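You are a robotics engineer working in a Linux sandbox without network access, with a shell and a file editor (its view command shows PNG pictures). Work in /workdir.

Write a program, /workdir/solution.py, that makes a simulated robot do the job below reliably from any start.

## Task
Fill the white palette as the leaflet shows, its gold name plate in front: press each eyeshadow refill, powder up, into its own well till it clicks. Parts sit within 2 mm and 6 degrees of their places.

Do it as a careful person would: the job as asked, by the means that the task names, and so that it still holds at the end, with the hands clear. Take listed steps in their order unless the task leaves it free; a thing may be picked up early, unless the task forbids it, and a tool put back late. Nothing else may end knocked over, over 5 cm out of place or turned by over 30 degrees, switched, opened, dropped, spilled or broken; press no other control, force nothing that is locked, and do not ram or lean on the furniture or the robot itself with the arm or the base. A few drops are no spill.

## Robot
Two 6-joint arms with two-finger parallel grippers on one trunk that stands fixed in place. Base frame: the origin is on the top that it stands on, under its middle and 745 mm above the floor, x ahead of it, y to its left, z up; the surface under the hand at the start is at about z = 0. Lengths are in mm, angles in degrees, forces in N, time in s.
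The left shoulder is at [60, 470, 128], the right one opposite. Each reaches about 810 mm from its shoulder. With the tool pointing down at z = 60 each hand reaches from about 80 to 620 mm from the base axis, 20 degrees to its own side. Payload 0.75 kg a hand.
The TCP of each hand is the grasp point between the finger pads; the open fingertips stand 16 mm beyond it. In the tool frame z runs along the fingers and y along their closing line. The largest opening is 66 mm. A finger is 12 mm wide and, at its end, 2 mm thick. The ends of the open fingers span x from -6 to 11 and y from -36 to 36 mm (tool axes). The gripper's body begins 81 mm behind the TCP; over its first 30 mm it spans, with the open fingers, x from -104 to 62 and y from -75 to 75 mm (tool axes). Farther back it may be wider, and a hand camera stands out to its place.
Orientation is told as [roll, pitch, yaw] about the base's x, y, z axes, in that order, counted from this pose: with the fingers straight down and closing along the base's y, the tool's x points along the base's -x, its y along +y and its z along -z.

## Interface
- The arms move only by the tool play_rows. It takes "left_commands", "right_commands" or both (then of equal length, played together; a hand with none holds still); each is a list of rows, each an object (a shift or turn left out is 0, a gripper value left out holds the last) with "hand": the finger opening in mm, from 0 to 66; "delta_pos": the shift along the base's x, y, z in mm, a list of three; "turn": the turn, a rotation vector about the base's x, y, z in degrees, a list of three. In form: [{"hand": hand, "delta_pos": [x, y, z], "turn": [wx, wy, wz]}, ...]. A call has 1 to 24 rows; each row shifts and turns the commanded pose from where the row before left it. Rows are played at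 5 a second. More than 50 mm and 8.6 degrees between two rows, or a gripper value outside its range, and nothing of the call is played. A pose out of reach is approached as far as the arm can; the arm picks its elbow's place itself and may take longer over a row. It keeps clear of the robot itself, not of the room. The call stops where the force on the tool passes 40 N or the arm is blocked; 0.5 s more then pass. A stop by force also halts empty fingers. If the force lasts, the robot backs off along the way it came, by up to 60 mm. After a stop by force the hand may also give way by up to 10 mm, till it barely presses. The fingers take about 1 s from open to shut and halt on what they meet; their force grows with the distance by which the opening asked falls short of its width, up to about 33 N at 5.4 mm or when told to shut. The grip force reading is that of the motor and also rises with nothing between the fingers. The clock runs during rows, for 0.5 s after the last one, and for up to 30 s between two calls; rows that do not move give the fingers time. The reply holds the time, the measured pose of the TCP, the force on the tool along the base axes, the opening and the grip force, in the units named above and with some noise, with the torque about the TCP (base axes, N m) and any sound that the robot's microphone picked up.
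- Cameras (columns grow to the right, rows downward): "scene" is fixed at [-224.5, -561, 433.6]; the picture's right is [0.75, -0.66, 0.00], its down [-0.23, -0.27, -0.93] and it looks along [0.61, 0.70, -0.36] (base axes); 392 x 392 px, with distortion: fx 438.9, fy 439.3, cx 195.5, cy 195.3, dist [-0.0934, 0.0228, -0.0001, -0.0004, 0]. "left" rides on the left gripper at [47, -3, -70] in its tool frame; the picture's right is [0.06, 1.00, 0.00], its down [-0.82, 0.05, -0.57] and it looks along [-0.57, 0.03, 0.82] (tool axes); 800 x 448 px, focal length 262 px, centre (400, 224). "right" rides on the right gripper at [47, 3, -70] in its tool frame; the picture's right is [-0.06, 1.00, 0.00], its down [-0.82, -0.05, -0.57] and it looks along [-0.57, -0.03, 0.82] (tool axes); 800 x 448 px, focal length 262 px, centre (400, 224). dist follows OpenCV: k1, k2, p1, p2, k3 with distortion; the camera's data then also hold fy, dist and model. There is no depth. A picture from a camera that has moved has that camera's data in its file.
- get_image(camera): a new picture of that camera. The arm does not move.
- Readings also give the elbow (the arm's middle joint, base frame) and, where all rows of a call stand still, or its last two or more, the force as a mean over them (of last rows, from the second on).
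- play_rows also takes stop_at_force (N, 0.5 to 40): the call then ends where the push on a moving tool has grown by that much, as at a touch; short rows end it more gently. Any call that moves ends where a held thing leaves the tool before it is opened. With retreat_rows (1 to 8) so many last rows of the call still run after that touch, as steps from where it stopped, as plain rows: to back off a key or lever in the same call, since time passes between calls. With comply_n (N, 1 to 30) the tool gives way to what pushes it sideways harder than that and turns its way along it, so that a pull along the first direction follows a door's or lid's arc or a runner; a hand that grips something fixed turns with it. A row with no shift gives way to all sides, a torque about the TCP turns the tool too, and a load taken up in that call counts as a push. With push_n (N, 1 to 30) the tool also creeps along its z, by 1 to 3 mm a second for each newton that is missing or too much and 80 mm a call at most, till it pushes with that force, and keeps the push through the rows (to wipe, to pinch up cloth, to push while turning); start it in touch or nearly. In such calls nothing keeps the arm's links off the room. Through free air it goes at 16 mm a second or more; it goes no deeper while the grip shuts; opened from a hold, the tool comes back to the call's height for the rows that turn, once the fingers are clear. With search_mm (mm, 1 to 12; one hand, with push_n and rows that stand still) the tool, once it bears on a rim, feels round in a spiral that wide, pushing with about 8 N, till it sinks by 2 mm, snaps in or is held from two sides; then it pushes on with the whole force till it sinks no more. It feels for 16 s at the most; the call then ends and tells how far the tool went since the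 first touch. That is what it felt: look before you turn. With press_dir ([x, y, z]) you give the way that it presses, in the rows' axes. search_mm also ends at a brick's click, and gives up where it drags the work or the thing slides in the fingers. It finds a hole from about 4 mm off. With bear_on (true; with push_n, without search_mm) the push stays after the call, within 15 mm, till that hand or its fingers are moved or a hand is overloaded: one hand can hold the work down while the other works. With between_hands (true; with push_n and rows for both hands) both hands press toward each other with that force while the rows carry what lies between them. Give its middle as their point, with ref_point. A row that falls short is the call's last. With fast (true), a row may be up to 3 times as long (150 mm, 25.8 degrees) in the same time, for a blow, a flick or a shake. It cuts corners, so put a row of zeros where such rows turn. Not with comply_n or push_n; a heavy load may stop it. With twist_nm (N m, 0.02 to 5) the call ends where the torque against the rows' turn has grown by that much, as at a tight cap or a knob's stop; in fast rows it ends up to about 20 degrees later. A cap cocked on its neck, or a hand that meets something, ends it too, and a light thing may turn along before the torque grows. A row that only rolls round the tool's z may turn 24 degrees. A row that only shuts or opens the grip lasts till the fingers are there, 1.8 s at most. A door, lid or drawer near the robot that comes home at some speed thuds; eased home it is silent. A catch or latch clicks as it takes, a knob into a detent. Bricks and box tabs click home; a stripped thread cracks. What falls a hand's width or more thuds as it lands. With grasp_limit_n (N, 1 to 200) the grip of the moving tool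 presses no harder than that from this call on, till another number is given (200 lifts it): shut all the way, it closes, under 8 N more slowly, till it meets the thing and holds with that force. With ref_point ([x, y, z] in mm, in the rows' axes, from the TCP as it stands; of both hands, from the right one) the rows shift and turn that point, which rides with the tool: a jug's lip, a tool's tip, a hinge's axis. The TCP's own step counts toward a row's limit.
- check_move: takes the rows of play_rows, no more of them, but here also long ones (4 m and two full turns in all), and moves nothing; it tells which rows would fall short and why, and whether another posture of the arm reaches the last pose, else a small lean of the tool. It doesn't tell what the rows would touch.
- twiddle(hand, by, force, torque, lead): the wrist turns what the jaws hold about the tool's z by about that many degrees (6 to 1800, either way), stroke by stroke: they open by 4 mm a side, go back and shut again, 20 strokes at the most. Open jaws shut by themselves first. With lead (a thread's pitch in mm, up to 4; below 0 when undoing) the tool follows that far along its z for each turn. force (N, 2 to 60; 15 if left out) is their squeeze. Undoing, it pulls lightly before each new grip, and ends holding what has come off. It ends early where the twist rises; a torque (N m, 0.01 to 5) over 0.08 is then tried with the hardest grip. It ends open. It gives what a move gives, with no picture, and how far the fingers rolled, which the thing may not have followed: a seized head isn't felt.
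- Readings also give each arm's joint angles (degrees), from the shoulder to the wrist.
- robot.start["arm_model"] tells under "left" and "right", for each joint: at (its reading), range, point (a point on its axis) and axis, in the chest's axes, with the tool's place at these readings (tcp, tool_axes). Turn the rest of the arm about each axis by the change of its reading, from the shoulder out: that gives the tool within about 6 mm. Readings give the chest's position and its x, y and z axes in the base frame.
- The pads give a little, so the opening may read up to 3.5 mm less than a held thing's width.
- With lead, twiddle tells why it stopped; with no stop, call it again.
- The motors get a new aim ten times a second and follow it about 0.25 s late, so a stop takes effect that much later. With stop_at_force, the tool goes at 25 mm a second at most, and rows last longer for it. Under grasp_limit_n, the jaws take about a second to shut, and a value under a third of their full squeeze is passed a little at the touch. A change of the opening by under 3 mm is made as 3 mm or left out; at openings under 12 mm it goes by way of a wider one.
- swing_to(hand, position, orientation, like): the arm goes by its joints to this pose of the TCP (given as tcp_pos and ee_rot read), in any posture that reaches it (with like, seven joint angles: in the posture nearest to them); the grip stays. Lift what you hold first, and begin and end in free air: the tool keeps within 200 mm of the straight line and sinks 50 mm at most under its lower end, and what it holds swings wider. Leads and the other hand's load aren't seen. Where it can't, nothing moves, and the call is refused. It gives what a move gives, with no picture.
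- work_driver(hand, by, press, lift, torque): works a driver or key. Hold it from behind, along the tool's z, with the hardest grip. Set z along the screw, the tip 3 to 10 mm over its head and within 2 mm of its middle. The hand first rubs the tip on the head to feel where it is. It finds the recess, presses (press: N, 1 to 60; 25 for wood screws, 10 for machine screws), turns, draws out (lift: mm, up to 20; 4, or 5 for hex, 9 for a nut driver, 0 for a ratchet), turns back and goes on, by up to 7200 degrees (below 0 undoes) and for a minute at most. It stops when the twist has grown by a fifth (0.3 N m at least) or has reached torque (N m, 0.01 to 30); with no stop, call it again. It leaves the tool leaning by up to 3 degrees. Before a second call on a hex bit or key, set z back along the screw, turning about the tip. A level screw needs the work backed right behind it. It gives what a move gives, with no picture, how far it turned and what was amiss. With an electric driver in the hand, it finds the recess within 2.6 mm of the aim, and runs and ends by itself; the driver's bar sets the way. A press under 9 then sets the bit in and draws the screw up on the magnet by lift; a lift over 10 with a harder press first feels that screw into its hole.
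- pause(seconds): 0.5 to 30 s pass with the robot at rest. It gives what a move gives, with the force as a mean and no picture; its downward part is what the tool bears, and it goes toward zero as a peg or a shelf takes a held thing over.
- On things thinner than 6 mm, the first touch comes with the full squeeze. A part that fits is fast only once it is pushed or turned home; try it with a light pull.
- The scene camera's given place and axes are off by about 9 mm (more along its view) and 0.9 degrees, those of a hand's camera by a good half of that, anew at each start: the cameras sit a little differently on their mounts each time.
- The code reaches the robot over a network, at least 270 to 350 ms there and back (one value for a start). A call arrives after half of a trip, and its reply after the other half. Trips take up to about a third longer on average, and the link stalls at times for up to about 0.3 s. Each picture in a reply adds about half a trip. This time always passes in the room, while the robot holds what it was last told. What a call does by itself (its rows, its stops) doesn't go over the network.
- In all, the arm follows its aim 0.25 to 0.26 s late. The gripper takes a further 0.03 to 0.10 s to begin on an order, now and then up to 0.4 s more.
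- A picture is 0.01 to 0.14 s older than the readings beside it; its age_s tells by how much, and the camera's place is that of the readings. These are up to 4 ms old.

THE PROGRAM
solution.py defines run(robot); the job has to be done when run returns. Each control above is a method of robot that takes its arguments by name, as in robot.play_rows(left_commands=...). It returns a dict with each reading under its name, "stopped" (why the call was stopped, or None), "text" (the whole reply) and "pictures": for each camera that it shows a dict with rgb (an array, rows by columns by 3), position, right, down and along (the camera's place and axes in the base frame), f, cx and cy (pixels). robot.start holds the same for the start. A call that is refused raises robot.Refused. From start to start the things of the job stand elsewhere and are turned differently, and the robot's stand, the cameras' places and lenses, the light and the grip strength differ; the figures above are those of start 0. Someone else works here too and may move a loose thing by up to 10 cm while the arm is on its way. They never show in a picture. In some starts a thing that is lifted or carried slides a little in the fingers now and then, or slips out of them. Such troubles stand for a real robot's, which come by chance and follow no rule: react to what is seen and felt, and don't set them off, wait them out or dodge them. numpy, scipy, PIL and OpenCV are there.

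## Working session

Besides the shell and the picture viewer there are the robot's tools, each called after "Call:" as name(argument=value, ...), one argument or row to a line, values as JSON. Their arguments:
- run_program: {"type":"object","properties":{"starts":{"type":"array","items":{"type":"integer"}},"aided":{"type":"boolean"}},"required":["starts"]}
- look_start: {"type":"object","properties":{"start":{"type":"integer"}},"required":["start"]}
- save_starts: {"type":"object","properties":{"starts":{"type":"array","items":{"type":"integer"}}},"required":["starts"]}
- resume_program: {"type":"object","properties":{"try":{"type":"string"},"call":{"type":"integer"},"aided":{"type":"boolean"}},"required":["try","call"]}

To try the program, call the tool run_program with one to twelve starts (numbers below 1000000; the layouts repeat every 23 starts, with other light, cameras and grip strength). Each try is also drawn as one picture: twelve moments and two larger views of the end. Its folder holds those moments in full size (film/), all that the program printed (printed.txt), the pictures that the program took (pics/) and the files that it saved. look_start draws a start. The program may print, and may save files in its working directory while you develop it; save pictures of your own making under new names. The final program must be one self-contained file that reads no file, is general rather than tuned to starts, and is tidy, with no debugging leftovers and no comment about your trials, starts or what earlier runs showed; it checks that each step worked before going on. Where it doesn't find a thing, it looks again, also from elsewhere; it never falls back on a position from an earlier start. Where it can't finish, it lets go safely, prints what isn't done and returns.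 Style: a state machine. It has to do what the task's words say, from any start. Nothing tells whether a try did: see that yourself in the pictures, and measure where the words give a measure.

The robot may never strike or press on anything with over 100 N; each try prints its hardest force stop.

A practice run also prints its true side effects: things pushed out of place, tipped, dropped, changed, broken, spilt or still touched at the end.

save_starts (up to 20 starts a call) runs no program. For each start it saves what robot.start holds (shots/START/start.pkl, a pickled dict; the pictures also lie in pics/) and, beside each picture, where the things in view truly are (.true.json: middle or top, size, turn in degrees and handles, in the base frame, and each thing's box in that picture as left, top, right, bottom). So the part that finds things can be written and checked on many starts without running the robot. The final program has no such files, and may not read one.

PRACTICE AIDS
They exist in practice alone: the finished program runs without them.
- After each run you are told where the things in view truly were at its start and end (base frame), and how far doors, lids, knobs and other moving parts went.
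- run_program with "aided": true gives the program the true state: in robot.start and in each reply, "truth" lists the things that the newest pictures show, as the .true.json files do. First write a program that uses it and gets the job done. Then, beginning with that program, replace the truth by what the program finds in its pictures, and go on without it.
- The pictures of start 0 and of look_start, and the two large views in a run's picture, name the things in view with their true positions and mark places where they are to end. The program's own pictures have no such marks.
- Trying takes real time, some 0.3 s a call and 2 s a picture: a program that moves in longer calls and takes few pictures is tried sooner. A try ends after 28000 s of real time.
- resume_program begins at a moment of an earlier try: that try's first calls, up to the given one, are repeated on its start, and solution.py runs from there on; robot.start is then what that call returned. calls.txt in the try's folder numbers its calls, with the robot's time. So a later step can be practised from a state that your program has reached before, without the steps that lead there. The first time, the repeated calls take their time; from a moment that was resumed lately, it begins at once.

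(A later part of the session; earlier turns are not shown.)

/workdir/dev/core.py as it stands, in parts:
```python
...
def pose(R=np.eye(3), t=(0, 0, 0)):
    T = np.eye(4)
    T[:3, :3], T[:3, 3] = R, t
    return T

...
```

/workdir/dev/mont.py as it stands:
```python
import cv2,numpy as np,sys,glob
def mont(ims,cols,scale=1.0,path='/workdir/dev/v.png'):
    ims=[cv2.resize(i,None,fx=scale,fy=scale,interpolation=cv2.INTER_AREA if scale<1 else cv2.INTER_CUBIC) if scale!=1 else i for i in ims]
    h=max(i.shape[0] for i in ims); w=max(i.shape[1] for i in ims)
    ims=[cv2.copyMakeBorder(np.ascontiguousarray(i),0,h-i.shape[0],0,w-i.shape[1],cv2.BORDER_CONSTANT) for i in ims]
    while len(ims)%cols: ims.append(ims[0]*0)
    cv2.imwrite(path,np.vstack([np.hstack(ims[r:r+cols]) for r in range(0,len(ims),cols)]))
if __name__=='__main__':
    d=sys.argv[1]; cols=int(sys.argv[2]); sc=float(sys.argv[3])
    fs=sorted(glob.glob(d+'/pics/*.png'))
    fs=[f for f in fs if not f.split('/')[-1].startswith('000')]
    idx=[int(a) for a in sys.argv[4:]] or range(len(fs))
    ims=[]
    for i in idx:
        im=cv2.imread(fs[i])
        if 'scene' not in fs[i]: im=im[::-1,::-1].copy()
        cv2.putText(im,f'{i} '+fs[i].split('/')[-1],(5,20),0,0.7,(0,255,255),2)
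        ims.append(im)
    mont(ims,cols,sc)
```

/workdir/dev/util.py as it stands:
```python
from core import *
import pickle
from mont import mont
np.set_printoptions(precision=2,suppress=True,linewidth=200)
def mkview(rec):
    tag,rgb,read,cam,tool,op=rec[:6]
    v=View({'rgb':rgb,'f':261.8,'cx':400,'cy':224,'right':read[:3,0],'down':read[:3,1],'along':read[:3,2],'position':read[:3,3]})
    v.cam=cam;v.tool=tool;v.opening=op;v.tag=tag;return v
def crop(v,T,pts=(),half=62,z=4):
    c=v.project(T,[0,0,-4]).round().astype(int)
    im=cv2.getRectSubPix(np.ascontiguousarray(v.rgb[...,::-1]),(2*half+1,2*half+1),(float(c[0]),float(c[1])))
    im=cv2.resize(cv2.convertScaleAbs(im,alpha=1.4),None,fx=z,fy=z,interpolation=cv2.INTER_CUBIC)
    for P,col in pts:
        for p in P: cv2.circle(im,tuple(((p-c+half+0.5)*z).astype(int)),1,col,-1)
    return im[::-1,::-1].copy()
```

Call:
run_program(
  starts=[2,16],
  aided=true,
)

```text
start 2: the program crashed; ended at 6 s after 3 calls; force stops 0; side effects: none; picture: runs/009_start2/film.png
truly, at the start (base frame, mm): white refill palette middle [297.0, -90.0, 17.0], turned -90.0 degrees; cream eyeshadow refill middle [365.0, -315.0, 16.0], turned -90.0 degrees; pink eyeshadow refill middle [228.0, 68.0, 16.0], turned 82.0 degrees; gold eyeshadow refill middle [245.0, -245.0, 16.0], turned -90.0 degrees; orange eyeshadow refill middle [365.0, 135.0, 16.0], turned -90.0 degrees; red eyeshadow refill middle [365.0, 65.0, 16.0], turned -90.0 degrees; purple eyeshadow refill middle [245.0, -315.0, 16.0], turned -90.0 degrees; teal eyeshadow refill middle [245.0, 135.0, 16.0], turned -90.0 degrees; brown eyeshadow refill middle [365.0, -245.0, 16.0], turned -90.0 degrees; black eyeshadow refill middle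 [305.0, 100.0, 16.0], turned -90.0 degrees; grey work board middle [325.0, -90.0, 5.0], turned -90.0 degrees; palette leaflet middle [592.0, -90.0, 133.0], turned -90.0 degrees
truly, at the end (base frame, mm): white refill palette middle [297.0, -90.0, 17.0], turned -90.0 degrees; cream eyeshadow refill middle [365.0, -315.0, 16.0], turned -90.0 degrees; pink eyeshadow refill middle [228.0, 68.0, 16.0], turned 82.0 degrees; gold eyeshadow refill middle [245.0, -245.0, 16.0], turned -90.0 degrees; orange eyeshadow refill middle [365.0, 135.0, 16.0], turned -90.0 degrees; red eyeshadow refill middle [365.0, 65.0, 16.0], turned -90.0 degrees; purple eyeshadow refill middle [245.0, -315.0, 16.0], turned -90.0 degrees; teal eyeshadow refill middle [245.0, 135.0, 16.0], turned -90.0 degrees; brown eyeshadow refill middle [365.0, -245.0, 16.0], turned -90.0 degrees; black eyeshadow refill middle [305.0, 100.0, 16.0], turned -90.0 degrees; grey work board middle [325.0, -90.0, 5.0], turned -90.0 degrees; palette leaflet middle [592.0, -90.0, 133.0], turned -90.0 degrees
right fingers [-13.21   3.56 -17.68   0.16   0.    -0.13] 0.6060606060606061
Traceback (most recent call last):
  File "solution.py", line 415, in run
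    try: job(robot,views)
         ~~~^^^^^^^^^^^^^
  File "solution.py", line 443, in job
    A.move(hand_at([TP[0,3]-60,y0+sg*60,130],0)); v,P=see('survey',TP)
                                                      ~~~^^^^^^^^^^^^^
  File "solution.py", line 433, in see
    T,n,m,cov=fit_palette(v,T,hid,filled); assert n>0.7*m,('palette lost',n,m); A.level(v,T); P=v.cam@T
                                                  ^^^^^^^
AssertionError: ('palette lost', 165, 525)

start 16: the program ran to its end; ended at 210 s after 145 calls; force stops 0; side effects: none; picture: runs/009_start16/film.png
truly, at the start (base frame, mm): white refill palette middle [297.0, 110.0, 17.0], turned -90.0 degrees; cream eyeshadow refill middle [365.0, -115.0, 16.0], turned -90.0 degrees; pink eyeshadow refill middle [245.0, 265.0, 16.0], turned -90.0 degrees; gold eyeshadow refill middle [264.0, -38.0, 16.0], turned 11.0 degrees; orange eyeshadow refill middle [382.0, 319.0, 16.0], turned -91.0 degrees; red eyeshadow refill middle [367.0, 250.0, 16.0], turned -131.0 degrees; purple eyeshadow refill middle [245.0, -115.0, 16.0], turned -90.0 degrees; teal eyeshadow refill middle [245.0, 335.0, 16.0], turned -90.0 degrees; brown eyeshadow refill middle [365.0, -45.0, 16.0], turned -90.0 degrees; black eyeshadow refill middle [305.0, 300.0, 16.0], turned -90.0 degrees; grey work board middle [325.0, 110.0, 5.0], turned -90.0 degrees; palette leaflet middle [592.0, 110.0, 133.0], turned -90.0 degrees
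truly, at the end (base frame, mm): white refill palette middle [298.0, 122.0, 17.0], turned -89.0 degrees; cream eyeshadow refill middle [365.0, -115.0, 16.0], turned -90.0 degrees; pink eyeshadow refill middle [352.0, 169.0, 25.0], turned -89.0 degrees; gold eyeshadow refill middle [264.0, -38.0, 16.0], turned 11.0 degrees; orange eyeshadow refill middle [306.0, 122.0, 25.0], turned -88.0 degrees; red eyeshadow refill middle [352.0, 123.0, 25.0], turned -89.0 degrees; purple eyeshadow refill middle [245.0, -115.0, 16.0], turned -90.0 degrees; teal eyeshadow refill middle [307.0, 167.0, 28.0], turned -89.0 degrees; brown eyeshadow refill middle [365.0, -45.0, 16.0], turned -90.0 degrees; black eyeshadow refill middle [256.0, 166.0, 28.0], turned -89.0 degrees; grey work board middle [325.0, 110.0, 5.0], turned -90.0 degrees; palette leaflet middle [592.0, 110.0, 133.0], turned -90.0 degrees
0.2 ] [1.   0.55 0.7  0.35]
near orange pal [300.67 120.97  25.  ] -92.49 116 121 [-0.89  1.03 -0.  ] [2.3  3.21 0.82]
   held [ 2.48  0.23 11.46] [-3.46 -0.    0.39] [1.   0.55 0.5  0.75]
   e [ 0.65 -0.73 -1.26  0.19  0.17 -0.21] [ 1.9 -3.6  5.2]
   e [-0.15  0.77 -0.76  0.59  0.47 -0.21] [ 5.8 -9.4  1. ]
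   e [ 0.05 -0.33  0.04  0.5   0.47  0.09] [ 4.  -7.8  0.1]
   e0 [ 2.04  1.59 -2.96  0.51  0.47 -1.91]
t: 203.6
left_tcp_pos: [308.6, 120.9, 41.2]
left_ee_rot: [0.1, -1.5, -0.5]
left_wrist_force: [5.7, -7.9, 6.9]
left_mean force: [1.56, -3.01, 11.98]
left_torque: [0.45, 0.37, 0.03]
left_opening: 28.9
left_gripper_force: 32.8
left_joint angles: [55.2, 21.1, 0.0, 97.9, -1.5, 60.2, 55.4]
left_elbow: [153.0, 336.1, 386.1]
right_tcp_pos: [280.0, -353.9, 227.1]
right_ee_rot: [0.9, -0.4, -0.2]
right_wrist_force: [1.3, 0.9, -1.2]
right_mean force: [-0.03, 0.01, -0.06]
right_torque: [0.01, 0.01, 0.01]
right_opening: 65.9
right_gripper_force: 0.0
right_joint angles: [27.3, -21.4, 0.0, 111.8, 0.6, 88.8, 27.4]
right_elbow: [12.0, -495.1, 428.9]
left joints allow a turn about the tool's z of: [230.0, -120.0]
the left tool went since the first touch: [0.6, 6.5, -7.7]
chest position: [-0.0, -0.1, 128.0]
chest axes: [[1.0, 0.0, 0.0001], [0.0, 1.0, 0.0], [-0.0001, 0.0, 1.0]]
stopped in row 5 (left hand): it sank and bears again, or is held from two sides; the commanded pose is now the measured one
{'stopped': 'stopped in row 5 (left hand): it sank and bears again, or is held from two sides; the commanded pose is now the measured one', 't': 203.6, 'the left tool went since the first touch': [0.6, 6.5, -7.7], 'chest position': [-0.0, -0.1, 128.0], 'chest axes': [[1.0, 0.0, 0.0001], [0.0, 1.0, 0.0], [-0.0001, 0.0, 1.0]], 'stopped in row 5 (left hand)': 'it sank and bears again, or is held from two sides; the commanded pose is now the measured one', 'pictures': {}}
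   e1 [ 0.24 -3.81  7.44  0.81  0.46 -1.61] [ 5.7 -7.9  6.9]
pushed orange pal [300.65 124.48  25.  ] -92.13 110 110 [-0.92  1.05 -0.  ] [2.3  3.21 0.91]
   held [3.23 0.36 9.83] [-2.56 -0.35  0.28] [0.9  0.55 0.9  0.85]
   in well [-0.9   0.17 -5.75  1.71 -0.85  1.38]
   e2 [ 0.96  1.51  5.62  1.25  0.73 -1.36] [ 3.7 -6.8  3.9] []
after orange pal [301.13 124.61  25.  ] -92.04 156 157 [-0.88  1.07 -0.  ] [2.3  3.21 0.85]
   e3 [ 1.66 -0.22  1.48  0.07  0.13 -0.05] {'name': 'orange eyeshadow refill', 'centre': [306.0, 122.0, 25.0], 'size': [30.0, 30.0, 13.0], 'yaw': -88.0, 'tilt': 0, 'foot_top_z': [18.0, 31.0]}
```

```bash
cd /workdir; grep -v -E '^(left_|right_|chest|t:|left joints|\{)' runs/009_start16/printed.txt; grep -n -i -E 'click|sound' runs/009_start16/printed.txt | head
```

```text
left fingers [-0.22  0.74 -8.82  0.02 -0.02 -0.21] 0.7121212121212122
survey pal [294.7  106.79  25.  ] -93.01 482 485 [-0.83  1.11  0.  ] [0.   0.   1.01]
===== pink 0 [0, 0, 0]
   e [-0.8  -1.21  0.49  0.13 -0.    0.39] [ 0.8 -2.8  6. ]
   e [ 0.9  -0.11  1.09  0.42 -0.41 -0.1 ] [ 2.  -0.1 -8. ]
   e [ 0.3  -1.01  0.89  0.12 -0.31 -0.1 ] [-0.6  1.  -8.3]
   e [ 0.1   0.39 -0.21  0.23 -0.21 -0.01] [-1.3  3.9 -7.3]
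   e [-0.3   0.29 -0.61  0.03 -0.01 -0.01] [ 4.4 -3.7 -4.3]
pre fit [ 3.12  2.66  0.39  1.52 -1.39 -3.28] [0.75 0.7  0.9  0.35]
28.9 33.2 [-0.4   0.29 -0.81  0.03  0.09 -0.01]
   held [ 0.76  0.39 12.82] [-1.29 -1.52  0.23] [0.75 0.55 0.85 0.85]
over pink pal [297.47 115.65  25.  ] -93.19 203 203 [-1.    0.94 -0.  ] [2.3  3.21 1.14]
   held [ 0.46  0.4  13.5 ] [-0.61 -1.61  1.18] [0.65 0.25 0.9  0.7 ]
near pink pal [297.58 115.73  25.  ] -93.23 158 163 [-1.05  0.97 -0.  ] [2.3  3.21 0.85]
   held [ 0.6   0.27 13.22] [-1.57 -1.55  0.02] [0.95 0.35 0.6  0.85]
   e [ 0.47  0.89 -1.12  0.29  0.05 -1.1 ] [ 2.9 -2.2  5. ]
   e [ 0.67  0.19  0.28  0.11  0.18 -0.4 ] [ 8.3 -8.9  0.4]
   e [ 0.07 -0.41  0.28  0.03  0.39  0.39] [-0.5  0.5 -2.2]
   e [-0.13  0.39  0.18  0.22  0.37 -0.31] [ 5.3 -5.6  0.2]
   e [ 0.67 -0.61  0.18  0.01  0.19 -0.1 ] [-0.3  0.2 -3.7]
   e0 [ 0.67 -0.61 -2.82  0.01  0.19 -0.1 ]
the left tool went since the first touch: [-5.9, 4.1, -7.7]
stopped in row 5 (left hand): it sank and bears again, or is held from two sides; the commanded pose is now the measured one
   e1 [ 4.37 -1.91  8.58  0.04  0.78 -0.11] [ 5.9 -6.1  8.1]
pushed pink pal [294.16 116.9   25.  ] -92.24 145 147 [-1.06  1.   -0.  ] [2.3  3.21 1.12]
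   held [ 1.44  0.47 11.12] [-0.78  1.18  0.55] [0.9 0.4 0.8 0.9]
   in well [-0.87 -0.02 -6.21  0.79  0.38 -1.38]
   e2 [0.33 0.94 6.59 0.26 1.05 1.37] [ 5.6 -6.5  1.9] []
after pink pal [294.45 117.05  25.  ] -92.14 198 215 [-1.08  1.07 -0.  ] [2.3  3.21 0.76]
   e3 [ 0.35  0.29  1.06  0.31 -0.05  0.1 ] {'name': 'pink eyeshadow refill', 'centre': [347.0, 158.0, 25.0], 'size': [30.0, 30.0, 13.0], 'yaw': -90.0, 'tilt': 0, 'foot_top_z': [18.0, 31.0]}
===== teal 3 [1.5, 0, 0]
   e [-0.2   0.09 -0.16 -0.01  0.13  0.09] [ 2.6 -0.3  6.7]
pre fit [ 3.55  3.   -1.24  2.46 -2.91 -2.7 ] [1.   0.   0.45 0.9 ]
28.9 33.3 [-0.2  -0.11  0.34  0.28  0.03  0.09]
   held [ 0.24  0.02 12.95] [-3.09 -5.03  0.94] [0.95 0.15 0.9  1.  ]
over teal pal [293.99 114.48  25.  ] -92.2 198 220 [-0.95  1.   -0.  ] [2.3  3.21 0.8 ]
   held [ 0.77  0.16 12.02] [-2.72 -3.96  0.88] [0.9  0.65 0.9  1.  ]
near teal pal [293.97 114.4   25.  ] -92.24 183 184 [-0.95  1.01 -0.  ] [2.3  3.21 0.88]
   held [ 0.49  0.13 12.42] [-2.61 -4.91  1.33] [0.85 0.3  0.9  0.85]
   e [-0.25  0.81 -1.26  0.17  0.21  0.29] [ 2.4 -3.   5.3]
   e [-0.15 -0.89  0.84 -0.13  0.41  0.19] [ 6.2 -7.7 -0.3]
   e [ 1.95 -0.39 -0.36 -0.24 -0.09  0.1 ] [-2.3  3.4 -4.4]
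   e [ 0.85  1.41 -0.66  0.27  0.21  0.29] [ 0.9 -2.3 -1.9]
   e [-0.45  0.81 -0.46  0.37  0.3   0.19] [ 4.9 -9.1 -1.4]
   e0 [-1.95  0.81 -3.46  0.37  0.3   0.19]
the left tool went since the first touch: [4.3, 6.2, -5.8]
stopped in row 5 (left hand): it sank and bears again, or is held from two sides; the commanded pose is now the measured one
   e1 [-8.15 -4.59  6.94  2.02  0.98  1.6 ] [-0.2  0.6  2.9]
pushed teal pal [299.01 119.44  25.  ] -93.09 165 165 [-1.    1.09 -0.  ] [2.3  3.21 1.04]
   held [ 2.68  0.14 10.47] [-1.56 -0.78  0.99] [0.95 0.45 0.8  0.05]
   in well [ 0.41 -0.57 -4.88 -0.56 -1.73 -0.26]
   e2 [-0.45  0.1   4.73  2.08  0.88  0.3 ] [ 0.3 -0.7 -0.5] []
after teal pal [299.4  119.58  25.  ] -92.93 210 228 [-1.   1.1 -0. ] [2.3  3.21 0.84]
   e3 [ 1.21 -0.03  0.93  0.04 -0.16  0.06] {'name': 'teal eyeshadow refill', 'centre': [310.0, 162.0, 28.0], 'size': [30.0, 30.0, 13.0], 'yaw': -89.0, 'tilt': 17, 'foot_top_z': [18.0, 39.0]}
===== black 6 [0, 1.5, 0]
   e [-0.    0.19 -0.04 -0.09 -0.1   0.09] [ 3.4 -1.   6.2]
pre fit [ 1.72  3.    1.97  0.36  1.65 -3.22] [1.   0.85 1.   0.95]
28.9 33.3 [ 0.1   0.19  0.96  0.01 -0.1   0.09]
   held [1.64 0.47 9.36] [-0.22  1.43  0.64] [1.   0.6  0.7  0.85]
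over black pal [299.2  116.95  25.  ] -93.01 265 266 [-0.9   0.99 -0.  ] [2.3  3.21 0.79]
   held [ 0.75  0.38 10.76] [-1.65 -0.56 -0.46] [0.8  0.8  0.85 0.95]
near black pal [298.96 116.65  25.  ] -93.09 214 216 [-0.92  0.94 -0.  ] [2.3  3.21 0.72]
   held [ 0.1   0.26 11.77] [-1.2  -2.25 -0.67] [0.75 0.1  0.75 1.  ]
   e [-1.02 -0.44  1.36  0.17  0.01 -0.53] [ 0.1 -0.8  4.1]
   e [ 0.98 -1.64  1.36 -0.56 -0.63  0.38] [-2.4  3.8 -6.7]
   e [ 0.48 -0.14 -0.34 -0.36 -0.46 -0.43] [-3.8  4.8 -4.5]
   e [-0.02  0.16 -0.74 -0.35 -0.44  0.47] [-2.5  5.  -3.2]
   e0 [-0.02 -1.34 -3.74 -0.35 -0.44  0.47]
the left tool went since the first touch: [-13.0, -0.5, -0.3]
   e1 [9.08 5.06 1.26 1.89 1.41 0.56] [  9.8 -11.7  11.5]
pushed black pal [299.57 115.83  25.  ] -93.1 184 188 [-0.91  1.1  -0.  ] [2.3  3.21 0.96]
   held [ 0.37  0.25 11.02] [-1.78 -0.35 -0.2 ] [0.95 0.2  0.95 0.95]
   in well [-9.73 -4.6  -0.27 -0.12 -1.71 -0.96]
   e2 [10.17  4.04  0.06  1.97  1.04  1.09] [-1.4  1.  -0.1] []
after black pal [299.44 116.5   25.  ] -93.06 250 251 [-0.85  0.98 -0.  ] [2.3  3.21 0.7 ]
   e3 [ 7.81 -5.12  7.72 -1.34 -0.76  0.06] {'name': 'black eyeshadow refill', 'centre': [254.0, 162.0, 29.0], 'size': [30.0, 30.0, 13.0], 'yaw': -90.0, 'tilt': 20, 'foot_top_z': [18.0, 40.0]}
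===== red 1 [0, 0, 3]
   e [ 0.91  0.79 -0.3   0.1  -0.32  0.3 ] [ 2.9 -3.3  5. ]
   e [-0.69 -1.21 -0.1  -0.36  0.06 -0.2 ] [ 3.9 -2.8 -1.8]
   e [ 0.41  0.69 -0.1   0.17 -0.25  0.4 ] [ 7.4 -6.7 -0.8]
   e [-0.09 -0.61  0.    0.16 -0.25  0.2 ] [ 6.3 -4.7 -1.4]
   e [-0.89  0.39 -0.2   0.49 -0.02 -0.41] [ 7.  -5.3 -1. ]
pre fit [-1.37  0.66  1.99  1.09 -0.19 -2.46] [0.6  0.05 0.85 0.75]
28.9 32.5 [-1.19 -0.51  0.    0.27  0.03 -0.81]
   held [ 4.74  0.5  10.59] [0.27 0.21 2.04] [1.   0.85 0.9  0.95]
over red pal [302.15 121.94  25.  ] -92.96 120 136 [-0.91  1.02 -0.  ] [2.3  3.21 0.75]
   held [ 4.74  0.38 11.49] [-0.57 -2.62  1.33] [0.95 0.75 0.8  1.  ]
near red pal [301.26 121.92  25.  ] -92.99 89 113 [-1.    1.05 -0.  ] [2.3  3.21 1.06]
   held [ 4.78  0.34 11.48] [-0.82 -2.71  1.25] [0.9  0.65 1.   1.  ]
   e [-0.73 -0.84 -0.08  0.07  0.23 -0.23] [ 1.7 -3.7  5.3]
   e [ 0.67 -0.64  0.42 -0.03  0.13 -0.03] [-2.1  4.5 -3.2]
   e [-0.13  0.16  0.32  0.07  0.43  0.07] [ 3.  -3.7  0.7]
   e0 [-0.15 -0.09 -2.68  0.08  0.43 -2.93]
the left tool went since the first touch: [-4.6, 5.6, -7.7]
stopped in row 5 (left hand): it sank and bears again, or is held from two sides; the commanded pose is now the measured one
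   e1 [ 2.05 -2.79  6.92  1.92  1.32 -1.83] [-2.5  2.6  1.5]
pushed red pal [299.29 123.52  25.  ] -92.47 82 103 [-1.05  1.14 -0.  ] [2.3  3.21 0.73]
   held [ 4.35  0.31 10.3 ] [-2.49 -0.86  0.31] [1.   0.65 0.8  0.9 ]
   in well [ 0.54  0.17 -6.17  0.5  -2.13  2.3 ]
   e2 [-0.23 -0.39  5.77  1.97  1.22 -2.24] [-1.3  2.2  0.1] []
after red pal [300.6  124.13  25.  ] -92.32 132 146 [-0.93  1.16 -0.  ] [2.3  3.21 0.71]
   e3 [ 1.71  0.2   1.6  -0.18 -0.18  0.11] {'name': 'red eyeshadow refill', 'centre': [352.0, 119.0, 25.0], 'size': [30.0, 30.0, 13.0], 'yaw': -88.0, 'tilt': 0, 'foot_top_z': [18.0, 31.0]}
===== orange 4 [-2, -2, 2]
   e [ 0.4   1.04 -0.21  0.26  0.05  0.19] [ 2.9 -1.3  5.5]
   e [ 0.7   0.54  0.19  0.15 -0.05 -0.01] [ 3.3 -1.5 -4.3]
   e [-0.1  -1.46  0.09  0.05 -0.05 -0.01] [ 2.5 -0.3 -2.4]
   e [-0.2   0.14  0.09  0.15  0.15 -0.11] [ 2.1  0.  -2.5]
pre fit [ 2.93  2.76  0.03  2.53 -0.81 -3.11] [1.   0.05 0.55 0.45]
28.9 32.4 [-1.1   0.44 -0.11  0.26  0.45 -0.12]
   held [ 2.03  0.25 11.86] [-3.39 -1.07  0.19] [1.   0.55 0.4  0.1 ]
over orange pal [300.58 121.29  25.  ] -92.39 154 161 [-0.91  1.02 -0.  ] [2.3  3.21 0.92]
   held [ 2.15  0.25 11.61] [-2.87 -1.57  0.2 ] [1.   0.55 0.7  0.35]
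near orange pal [300.67 120.97  25.  ] -92.49 116 121 [-0.89  1.03 -0.  ] [2.3  3.21 0.82]
   held [ 2.48  0.23 11.46] [-3.46 -0.    0.39] [1.   0.55 0.5  0.75]
   e [ 0.65 -0.73 -1.26  0.19  0.17 -0.21] [ 1.9 -3.6  5.2]
   e [-0.15  0.77 -0.76  0.59  0.47 -0.21] [ 5.8 -9.4  1. ]
   e [ 0.05 -0.33  0.04  0.5   0.47  0.09] [ 4.  -7.8  0.1]
   e0 [ 2.04  1.59 -2.96  0.51  0.47 -1.91]
the left tool went since the first touch: [0.6, 6.5, -7.7]
stopped in row 5 (left hand): it sank and bears again, or is held from two sides; the commanded pose is now the measured one
   e1 [ 0.24 -3.81  7.44  0.81  0.46 -1.61] [ 5.7 -7.9  6.9]
pushed orange pal [300.65 124.48  25.  ] -92.13 110 110 [-0.92  1.05 -0.  ] [2.3  3.21 0.91]
   held [3.23 0.36 9.83] [-2.56 -0.35  0.28] [0.9  0.55 0.9  0.85]
   in well [-0.9   0.17 -5.75  1.71 -0.85  1.38]
   e2 [ 0.96  1.51  5.62  1.25  0.73 -1.36] [ 3.7 -6.8  3.9] []
after orange pal [301.13 124.61  25.  ] -92.04 156 157 [-0.88  1.07 -0.  ] [2.3  3.21 0.85]
   e3 [ 1.66 -0.22  1.48  0.07  0.13 -0.05] {'name': 'orange eyeshadow refill', 'centre': [306.0, 122.0, 25.0], 'size': [30.0, 30.0, 13.0], 'yaw': -88.0, 'tilt': 0, 'foot_top_z': [18.0, 31.0]}
```

View /workdir/runs/009_start16/film.png

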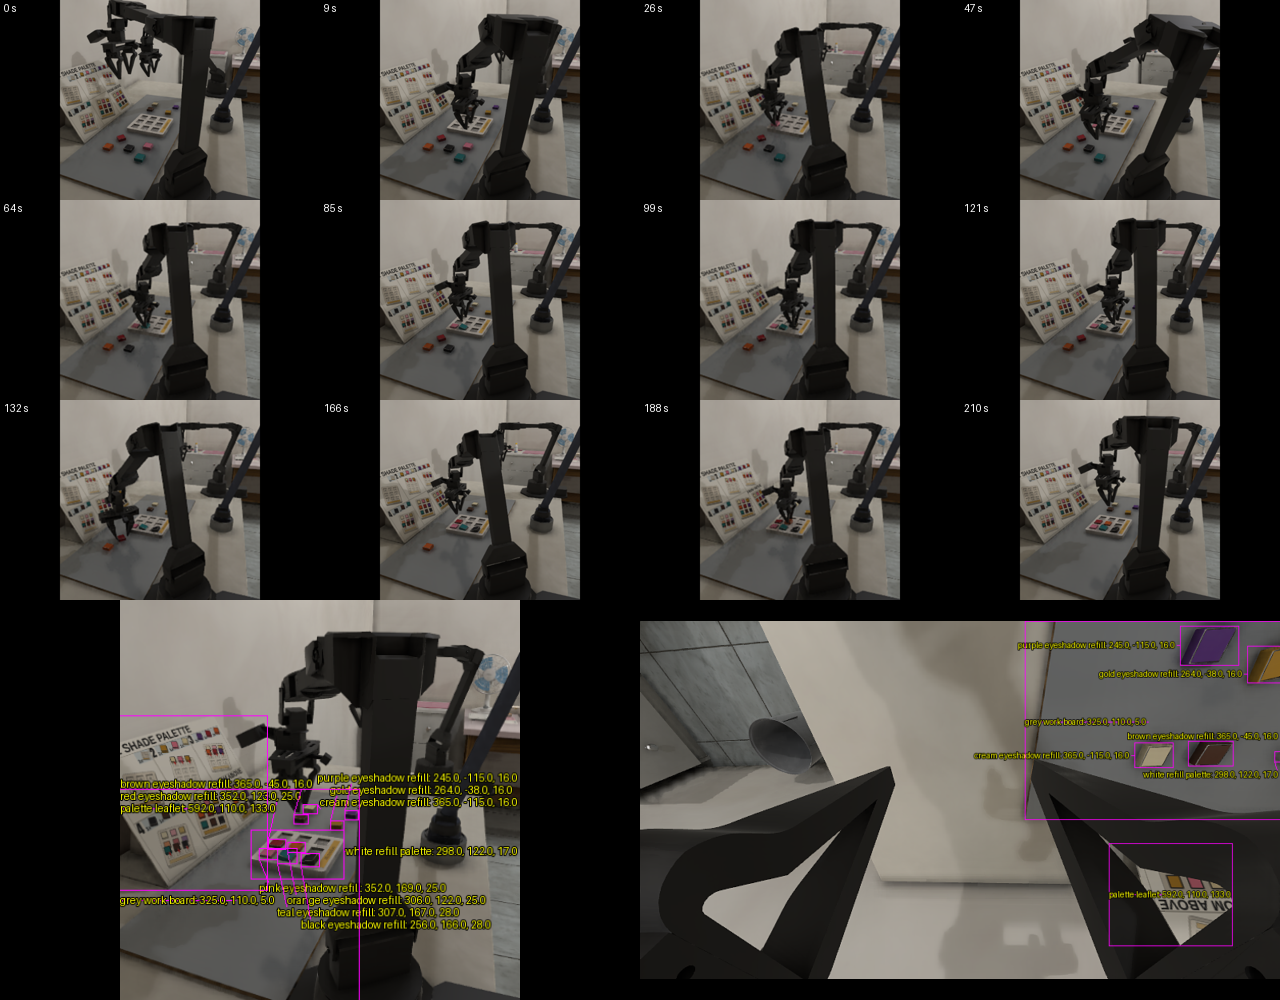

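```bash
cd /workdir/dev; python3 - <<'E'
from util import *
views=pickle.load(open('../runs/009_start16/log.pkl','rb'))
ims=[]
for i,r in enumerate(views):
    v=mkview(r)
    if v.tag.split()[0] in ('near','pushed','after'):
        T=v.tool@pose(np.diag([-1,1,-1.]),[3,0,11+(50 if 'after' in v.tag else 0)])
        im=crop(v,T,half=90,z=2); cv2.putText(im,v.tag,(5,20),0,0.7,(0,255,255),2); ims.append(im)
ims=[ims[3*j+i] for i in range(3) for j in range(5)]
mont(ims,5)
E
```

```text
(no output)
```

View /workdir/dev/v.png

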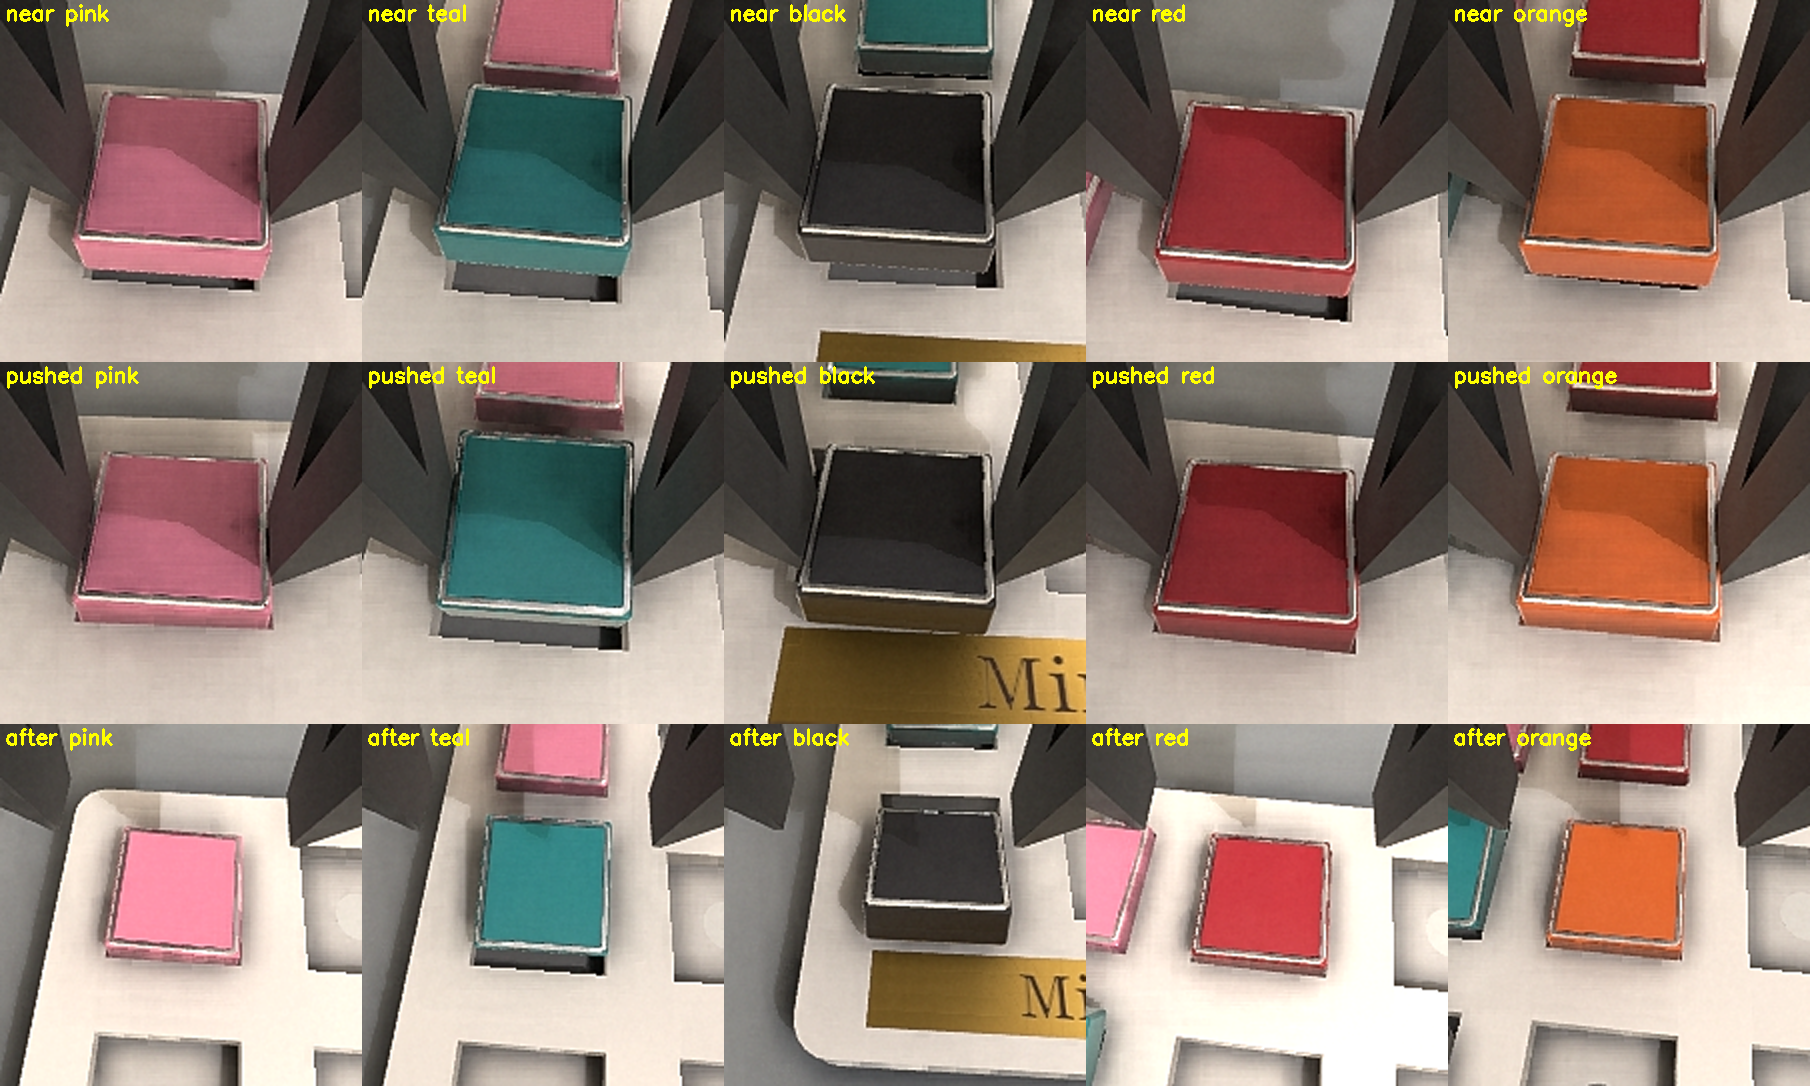

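```bash
cd /workdir; head -40 runs/009_start16/calls.txt | cut -c1-200
cat > dev/exp3.py <<'E'
import pickle
np.set_printoptions(precision=2,suppress=True,linewidth=200)
def run(robot):
    def show(tag,r):
        t=[t for t in robot.get_image(camera='left')['truth'] if t['name'].startswith('pink')][0]
        print(tag,r['left_tcp_pos'],r['left_ee_rot'],r['left_wrist_force'],r.get('left_mean force'),r['left_opening'],t['centre'],t['tilt'],t['foot_top_z'],[l for l in r['text'].split('\n') if not l.startswith(('left','right','chest','t:'))])
    show('up',robot.play_rows(left_commands=[{'delta_pos':[0,0,12]}]*2))
    show('shut',robot.play_rows(left_commands=[{'hand':0},{},{}]))
    for f in (5,10,15,20,25,30):
        show(f'push {f}',robot.play_rows(left_commands=[{}]*14,push_n=f))
    show('up',robot.play_rows(left_commands=[{'delta_pos':[0,0,12]}]*3))
E
cat dev/core.py dev/exp3.py > solution.py
```

```text
1 3.0 s play_rows
2 5.3 s play_rows
3 5.6 s get_image
4 6.1 s get_image
5 7.9 s play_rows
6 8.2 s get_image
7 8.7 s get_image
8 10.3 s play_rows
9 10.6 s get_image
10 11.8 s play_rows
11 13.2 s play_rows
12 14.2 s play_rows
13 15.2 s play_rows
14 16.3 s play_rows
15 17.3 s play_rows
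16 17.6 s get_image
17 19.2 s play_rows
18 19.5 s get_image
19 20.9 s play_rows
20 22.9 s play_rows
21 23.2 s get_image
22 24.5 s play_rows
23 25.9 s play_rows
24 26.1 s get_image
25 27.4 s play_rows
26 28.4 s play_rows
27 29.4 s play_rows
28 30.4 s play_rows
29 39.3 s play_rows
30 39.6 s get_image
31 41.5 s play_rows
32 42.9 s play_rows
33 43.2 s get_image
34 43.7 s get_image
35 44.2 s get_image
36 46.5 s play_rows
37 46.8 s get_image
38 47.3 s get_image
39 48.8 s play_rows
40 49.1 s get_image
```

Call:
resume_program(
  try="runs/009_start16",
  call=31,
  aided=true,
)

```text
start 16: the program ran to its end; ended at 72 s after 18 calls; force stops 0; side effects: none; picture: runs/010_start16/film.png
truly, at the start (base frame, mm): white refill palette middle [297.0, 110.0, 17.0], turned -90.0 degrees; cream eyeshadow refill middle [365.0, -115.0, 16.0], turned -90.0 degrees; pink eyeshadow refill middle [245.0, 265.0, 16.0], turned -90.0 degrees; gold eyeshadow refill middle [264.0, -38.0, 16.0], turned 11.0 degrees; orange eyeshadow refill middle [382.0, 319.0, 16.0], turned -91.0 degrees; red eyeshadow refill middle [367.0, 250.0, 16.0], turned -131.0 degrees; purple eyeshadow refill middle [245.0, -115.0, 16.0], turned -90.0 degrees; teal eyeshadow refill middle [245.0, 335.0, 16.0], turned -90.0 degrees; brown eyeshadow refill middle [365.0, -45.0, 16.0], turned -90.0 degrees; black eyeshadow refill middle [305.0, 300.0, 16.0], turned -90.0 degrees; grey work board middle [325.0, 110.0, 5.0], turned -90.0 degrees; palette leaflet middle [592.0, 110.0, 133.0], turned -90.0 degrees
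truly, at the end (base frame, mm): white refill palette middle [296.0, 109.0, 17.0], turned -89.0 degrees; cream eyeshadow refill middle [365.0, -115.0, 16.0], turned -90.0 degrees; pink eyeshadow refill middle [349.0, 156.0, 25.0], turned -89.0 degrees; gold eyeshadow refill middle [264.0, -38.0, 16.0], turned 11.0 degrees; orange eyeshadow refill middle [382.0, 319.0, 16.0], turned -91.0 degrees; red eyeshadow refill middle [367.0, 250.0, 16.0], turned -131.0 degrees; purple eyeshadow refill middle [245.0, -115.0, 16.0], turned -90.0 degrees; teal eyeshadow refill middle [245.0, 335.0, 16.0], turned -90.0 degrees; brown eyeshadow refill middle [365.0, -45.0, 16.0], turned -90.0 degrees; black eyeshadow refill middle [305.0, 300.0, 16.0], turned -90.0 degrees; grey work board middle [325.0, 110.0, 5.0], turned -90.0 degrees; palette leaflet middle [592.0, 110.0, 133.0], turned -90.0 degrees
up [345.3, 159.8, 53.2] [2.0, -0.9, -3.1] [-1.7, 0.7, -7.3] None 37.7 [347.0, 158.0, 25.0] 0 [18.0, 31.0] []
shut [346.4, 159.3, 54.9] [1.9, -1.0, -3.1] [-1.0, -0.1, -6.1] [-2.01, 1.97, -7.1] 0.0 [347.0, 158.0, 25.0] 0 [18.0, 31.0] []
push 5 [350.3, 154.2, 47.0] [0.1, -2.6, -3.2] [-0.4, 0.3, 7.9] [2.24, -2.66, 5.82] 0.0 [347.0, 158.0, 24.0] 0 [18.0, 31.0] []
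push 10 [350.5, 154.0, 46.9] [0.0, -2.7, -3.2] [0.1, -0.3, 14.2] [0.21, -0.97, 14.19] 0.0 [348.0, 158.0, 24.0] 0 [18.0, 31.0] []
push 15 [350.8, 153.7, 46.9] [-0.1, -2.9, -3.2] [1.3, -2.2, 21.6] [0.66, -1.93, 19.12] 0.0 [348.0, 157.0, 24.0] 0 [18.0, 31.0] []
push 20 [351.3, 153.3, 46.9] [-0.4, -3.1, -3.1] [-2.4, 0.9, 23.9] [-1.45, 0.13, 23.64] 0.0 [349.0, 157.0, 24.0] 0 [18.0, 31.0] []
push 25 [351.9, 153.0, 47.3] [-0.7, -3.4, -3.1] [-4.0, 0.9, 28.6] [-2.71, 1.15, 28.97] 0.0 [349.0, 156.0, 24.0] 0 [18.0, 31.0] []
push 30 [352.6, 152.0, 46.7] [-1.0, -3.7, -3.1] [-5.1, 4.1, 35.8] [-4.94, 3.42, 34.68] 0.0 [350.0, 156.0, 24.0] 0 [18.0, 31.0] []
up [347.6, 158.2, 50.9] [1.3, -1.6, -3.0] [-5.5, 5.5, -4.0] None 0.0 [349.0, 156.0, 25.0] 0 [18.0, 31.0] []
```

```bash
cd /workdir; sed -n 15,50p runs/008_start8/calls.txt | tr '\n' ';'; python3 - <<'E'
import glob,json
for f in sorted(glob.glob('/workdir/runs/008_start8/pics/*')[:200])[:40]: print(f.split('/')[-1],end=' ')
E
cat > dev/exp3.py <<'E'
import pickle
np.set_printoptions(precision=2,suppress=True,linewidth=200)
def run(robot):
    def show(tag,r):
        tr=robot.get_image(camera='left')['truth']
        t=[t for t in tr if t['name'].startswith('pink')][0]; p=[t for t in tr if t['name'].startswith('white')][0]
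        print(tag,r['left_tcp_pos'],r['left_ee_rot'],r['left_wrist_force'],r.get('left_mean force'),r['left_opening'],t['centre'],t['tilt'],t['foot_top_z'],p['centre'],p['tilt'],[l for l in r['text'].split('\n') if not l.startswith(('left_','right_','chest','t:'))])
    for i in range(8):
        show('up',robot.play_rows(left_commands=[{'delta_pos':[0,0,5]},{},{}]))
E
cat dev/core.py dev/exp3.py > solution.py
```

```text
15 16.4 s play_rows;16 18.2 s play_rows;17 18.5 s get_image;18 19.8 s play_rows;19 21.2 s play_rows;20 21.6 s get_image;21 22.9 s play_rows;22 23.9 s play_rows;23 24.9 s play_rows;24 25.9 s play_rows;25 26.2 s get_image;26 27.7 s play_rows;27 29.0 s play_rows;28 30.2 s play_rows;29 31.4 s play_rows;30 32.6 s play_rows;31 33.9 s play_rows;32 35.1 s play_rows;33 36.3 s play_rows;34 37.6 s play_rows;35 37.9 s get_image;36 39.6 s play_rows;37 41.0 s play_rows;38 42.0 s play_rows;39 42.4 s get_image;40 44.9 s play_rows;41 46.3 s play_rows;42 46.6 s get_image;43 47.1 s get_image;44 48.3 s play_rows;45 49.7 s play_rows;46 50.7 s play_rows;47 51.8 s play_rows;48 52.8 s play_rows;49 53.1 s get_image;50 54.7 s play_rows;000_left.json 000_left.png 000_right.json 000_right.png 000_scene.json 000_scene.png 003_right.json 003_right.png 007_right.json 007_right.png 008_right.json 008_right.png 014_right.json 014_right.png 016_right.json 016_right.png 020_right.json 020_right.png 023_right.json 023_right.png 029_right.json 029_right.png 041_right.json 041_right.png 046_right.json 046_right.png 050_right.json 050_right.png 051_right.json 051_right.png 058_right.json 058_right.png 060_right.json 060_right.png 064_right.json 064_right.png 067_right.json 067_right.png 074_right.json 074_right.png 
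```

Call:
resume_program(
  try="runs/009_start16",
  call=29,
  aided=true,
)

```text
start 16: the program ran to its end; ended at 54 s after 16 calls; force stops 0; side effects: shade pink is still touched; picture: runs/011_start16/film.png
truly, at the start (base frame, mm): white refill palette middle [297.0, 110.0, 17.0], turned -90.0 degrees; cream eyeshadow refill middle [365.0, -115.0, 16.0], turned -90.0 degrees; pink eyeshadow refill middle [245.0, 265.0, 16.0], turned -90.0 degrees; gold eyeshadow refill middle [264.0, -38.0, 16.0], turned 11.0 degrees; orange eyeshadow refill middle [382.0, 319.0, 16.0], turned -91.0 degrees; red eyeshadow refill middle [367.0, 250.0, 16.0], turned -131.0 degrees; purple eyeshadow refill middle [245.0, -115.0, 16.0], turned -90.0 degrees; teal eyeshadow refill middle [245.0, 335.0, 16.0], turned -90.0 degrees; brown eyeshadow refill middle [365.0, -45.0, 16.0], turned -90.0 degrees; black eyeshadow refill middle [305.0, 300.0, 16.0], turned -90.0 degrees; grey work board middle [325.0, 110.0, 5.0], turned -90.0 degrees; palette leaflet middle [592.0, 110.0, 133.0], turned -90.0 degrees
truly, at the end (base frame, mm): white refill palette middle [291.0, 114.0, 17.0], turned -88.0 degrees; cream eyeshadow refill middle [365.0, -115.0, 16.0], turned -90.0 degrees; pink eyeshadow refill middle [346.0, 160.0, 52.0], turned -90.0 degrees; gold eyeshadow refill middle [264.0, -38.0, 16.0], turned 11.0 degrees; orange eyeshadow refill middle [382.0, 319.0, 16.0], turned -91.0 degrees; red eyeshadow refill middle [367.0, 250.0, 16.0], turned -131.0 degrees; purple eyeshadow refill middle [245.0, -115.0, 16.0], turned -90.0 degrees; teal eyeshadow refill middle [245.0, 335.0, 16.0], turned -90.0 degrees; brown eyeshadow refill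 middle [365.0, -45.0, 16.0], turned -90.0 degrees; black eyeshadow refill middle [305.0, 300.0, 16.0], turned -90.0 degrees; grey work board middle [325.0, 110.0, 5.0], turned -90.0 degrees; palette leaflet middle [592.0, 110.0, 133.0], turned -90.0 degrees
up [348.0, 157.0, 41.9] [1.1, -1.8, -3.1] [2.3, -3.6, -2.8] [3.46, -4.2, -1.21] 28.9 [347.0, 158.0, 25.0] 0 [18.0, 31.0] [294.0, 111.0, 17.0] 0 ["left joints allow a turn about the tool's z of: [220.0, -130.0]"]
up [346.4, 158.9, 42.4] [1.5, -1.3, -2.8] [0.5, -1.2, -7.3] [0.74, -0.95, -7.09] 28.9 [346.0, 160.0, 25.0] 1 [18.0, 32.0] [293.0, 112.0, 17.0] 0 ["left joints allow a turn about the tool's z of: [220.0, -130.0]"]
up [345.3, 159.7, 43.8] [1.9, -0.9, -2.8] [-1.5, 2.2, -9.3] [-2.14, 2.64, -9.35] 28.9 [344.0, 161.0, 27.0] 1 [20.0, 34.0] [292.0, 114.0, 17.0] 0 ["left joints allow a turn about the tool's z of: [220.0, -130.0]"]
up [345.0, 160.2, 46.9] [2.1, -0.6, -2.8] [-0.7, 0.7, -11.1] [-1.02, 0.68, -10.8] 28.9 [344.0, 162.0, 30.0] 1 [23.0, 37.0] [291.0, 114.0, 17.0] 0 ["left joints allow a turn about the tool's z of: [220.0, -130.0]"]
up [345.6, 159.6, 53.6] [2.0, -0.8, -3.0] [-1.7, 0.8, -7.0] [-1.62, 1.43, -7.87] 28.9 [345.0, 161.0, 37.0] 1 [30.0, 44.0] [291.0, 114.0, 17.0] 0 ["left joints allow a turn about the tool's z of: [220.0, -130.0]"]
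up [345.8, 159.5, 58.7] [1.9, -0.8, -3.0] [-1.0, 1.3, -8.3] [-1.02, 1.46, -8.07] 28.9 [345.0, 161.0, 42.0] 1 [35.0, 48.0] [291.0, 114.0, 17.0] 0 ["left joints allow a turn about the tool's z of: [220.0, -130.0]"]
up [345.7, 159.5, 63.8] [2.0, -0.8, -2.9] [-1.5, 0.6, -8.2] [-1.35, 1.78, -8.41] 28.9 [345.0, 161.0, 47.0] 1 [40.0, 54.0] [291.0, 114.0, 17.0] 0 ["left joints allow a turn about the tool's z of: [220.0, -130.0]"]
up [346.5, 158.6, 69.4] [1.9, -0.9, -3.0] [-1.8, 1.0, -7.1] [-1.58, 1.49, -8.29] 28.9 [345.0, 160.0, 52.0] 1 [45.0, 59.0] [291.0, 114.0, 17.0] 0 ["left joints allow a turn about the tool's z of: [220.0, -130.0]"]
```

```bash
cd /workdir; cat > dev/exp3.py <<'E'
import pickle
np.set_printoptions(precision=2,suppress=True,linewidth=200)
def run(robot):
    def show(tag,r):
        tr=robot.get_image(camera='right')['truth']
        t=[t for t in tr if t['name'].startswith('gold')][0]; p=[t for t in tr if t['name'].startswith('white')][0]
        print(tag,r['right_tcp_pos'],r['right_ee_rot'],r['right_wrist_force'],r.get('right_mean force'),r['right_opening'],t['centre'],t['tilt'],t['foot_top_z'],p['centre'],p['tilt'],[l for l in r['text'].split('\n') if not l.startswith(('left','right_','chest','t:','right joints'))])
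    show('shut',robot.play_rows(right_commands=[{'hand':0},{},{}]))
    show('down',robot.play_rows(right_commands=[{'delta_pos':[0,0,-15]}]*3))
    for i in range(16):
        show('down',robot.play_rows(right_commands=[{'delta_pos':[0,0,-4]},{},{}]))
    show('up',robot.play_rows(right_commands=[{'delta_pos':[0,0,20]}]*4))
E
cat dev/core.py dev/exp3.py > solution.py
```

```text
(no output)
```

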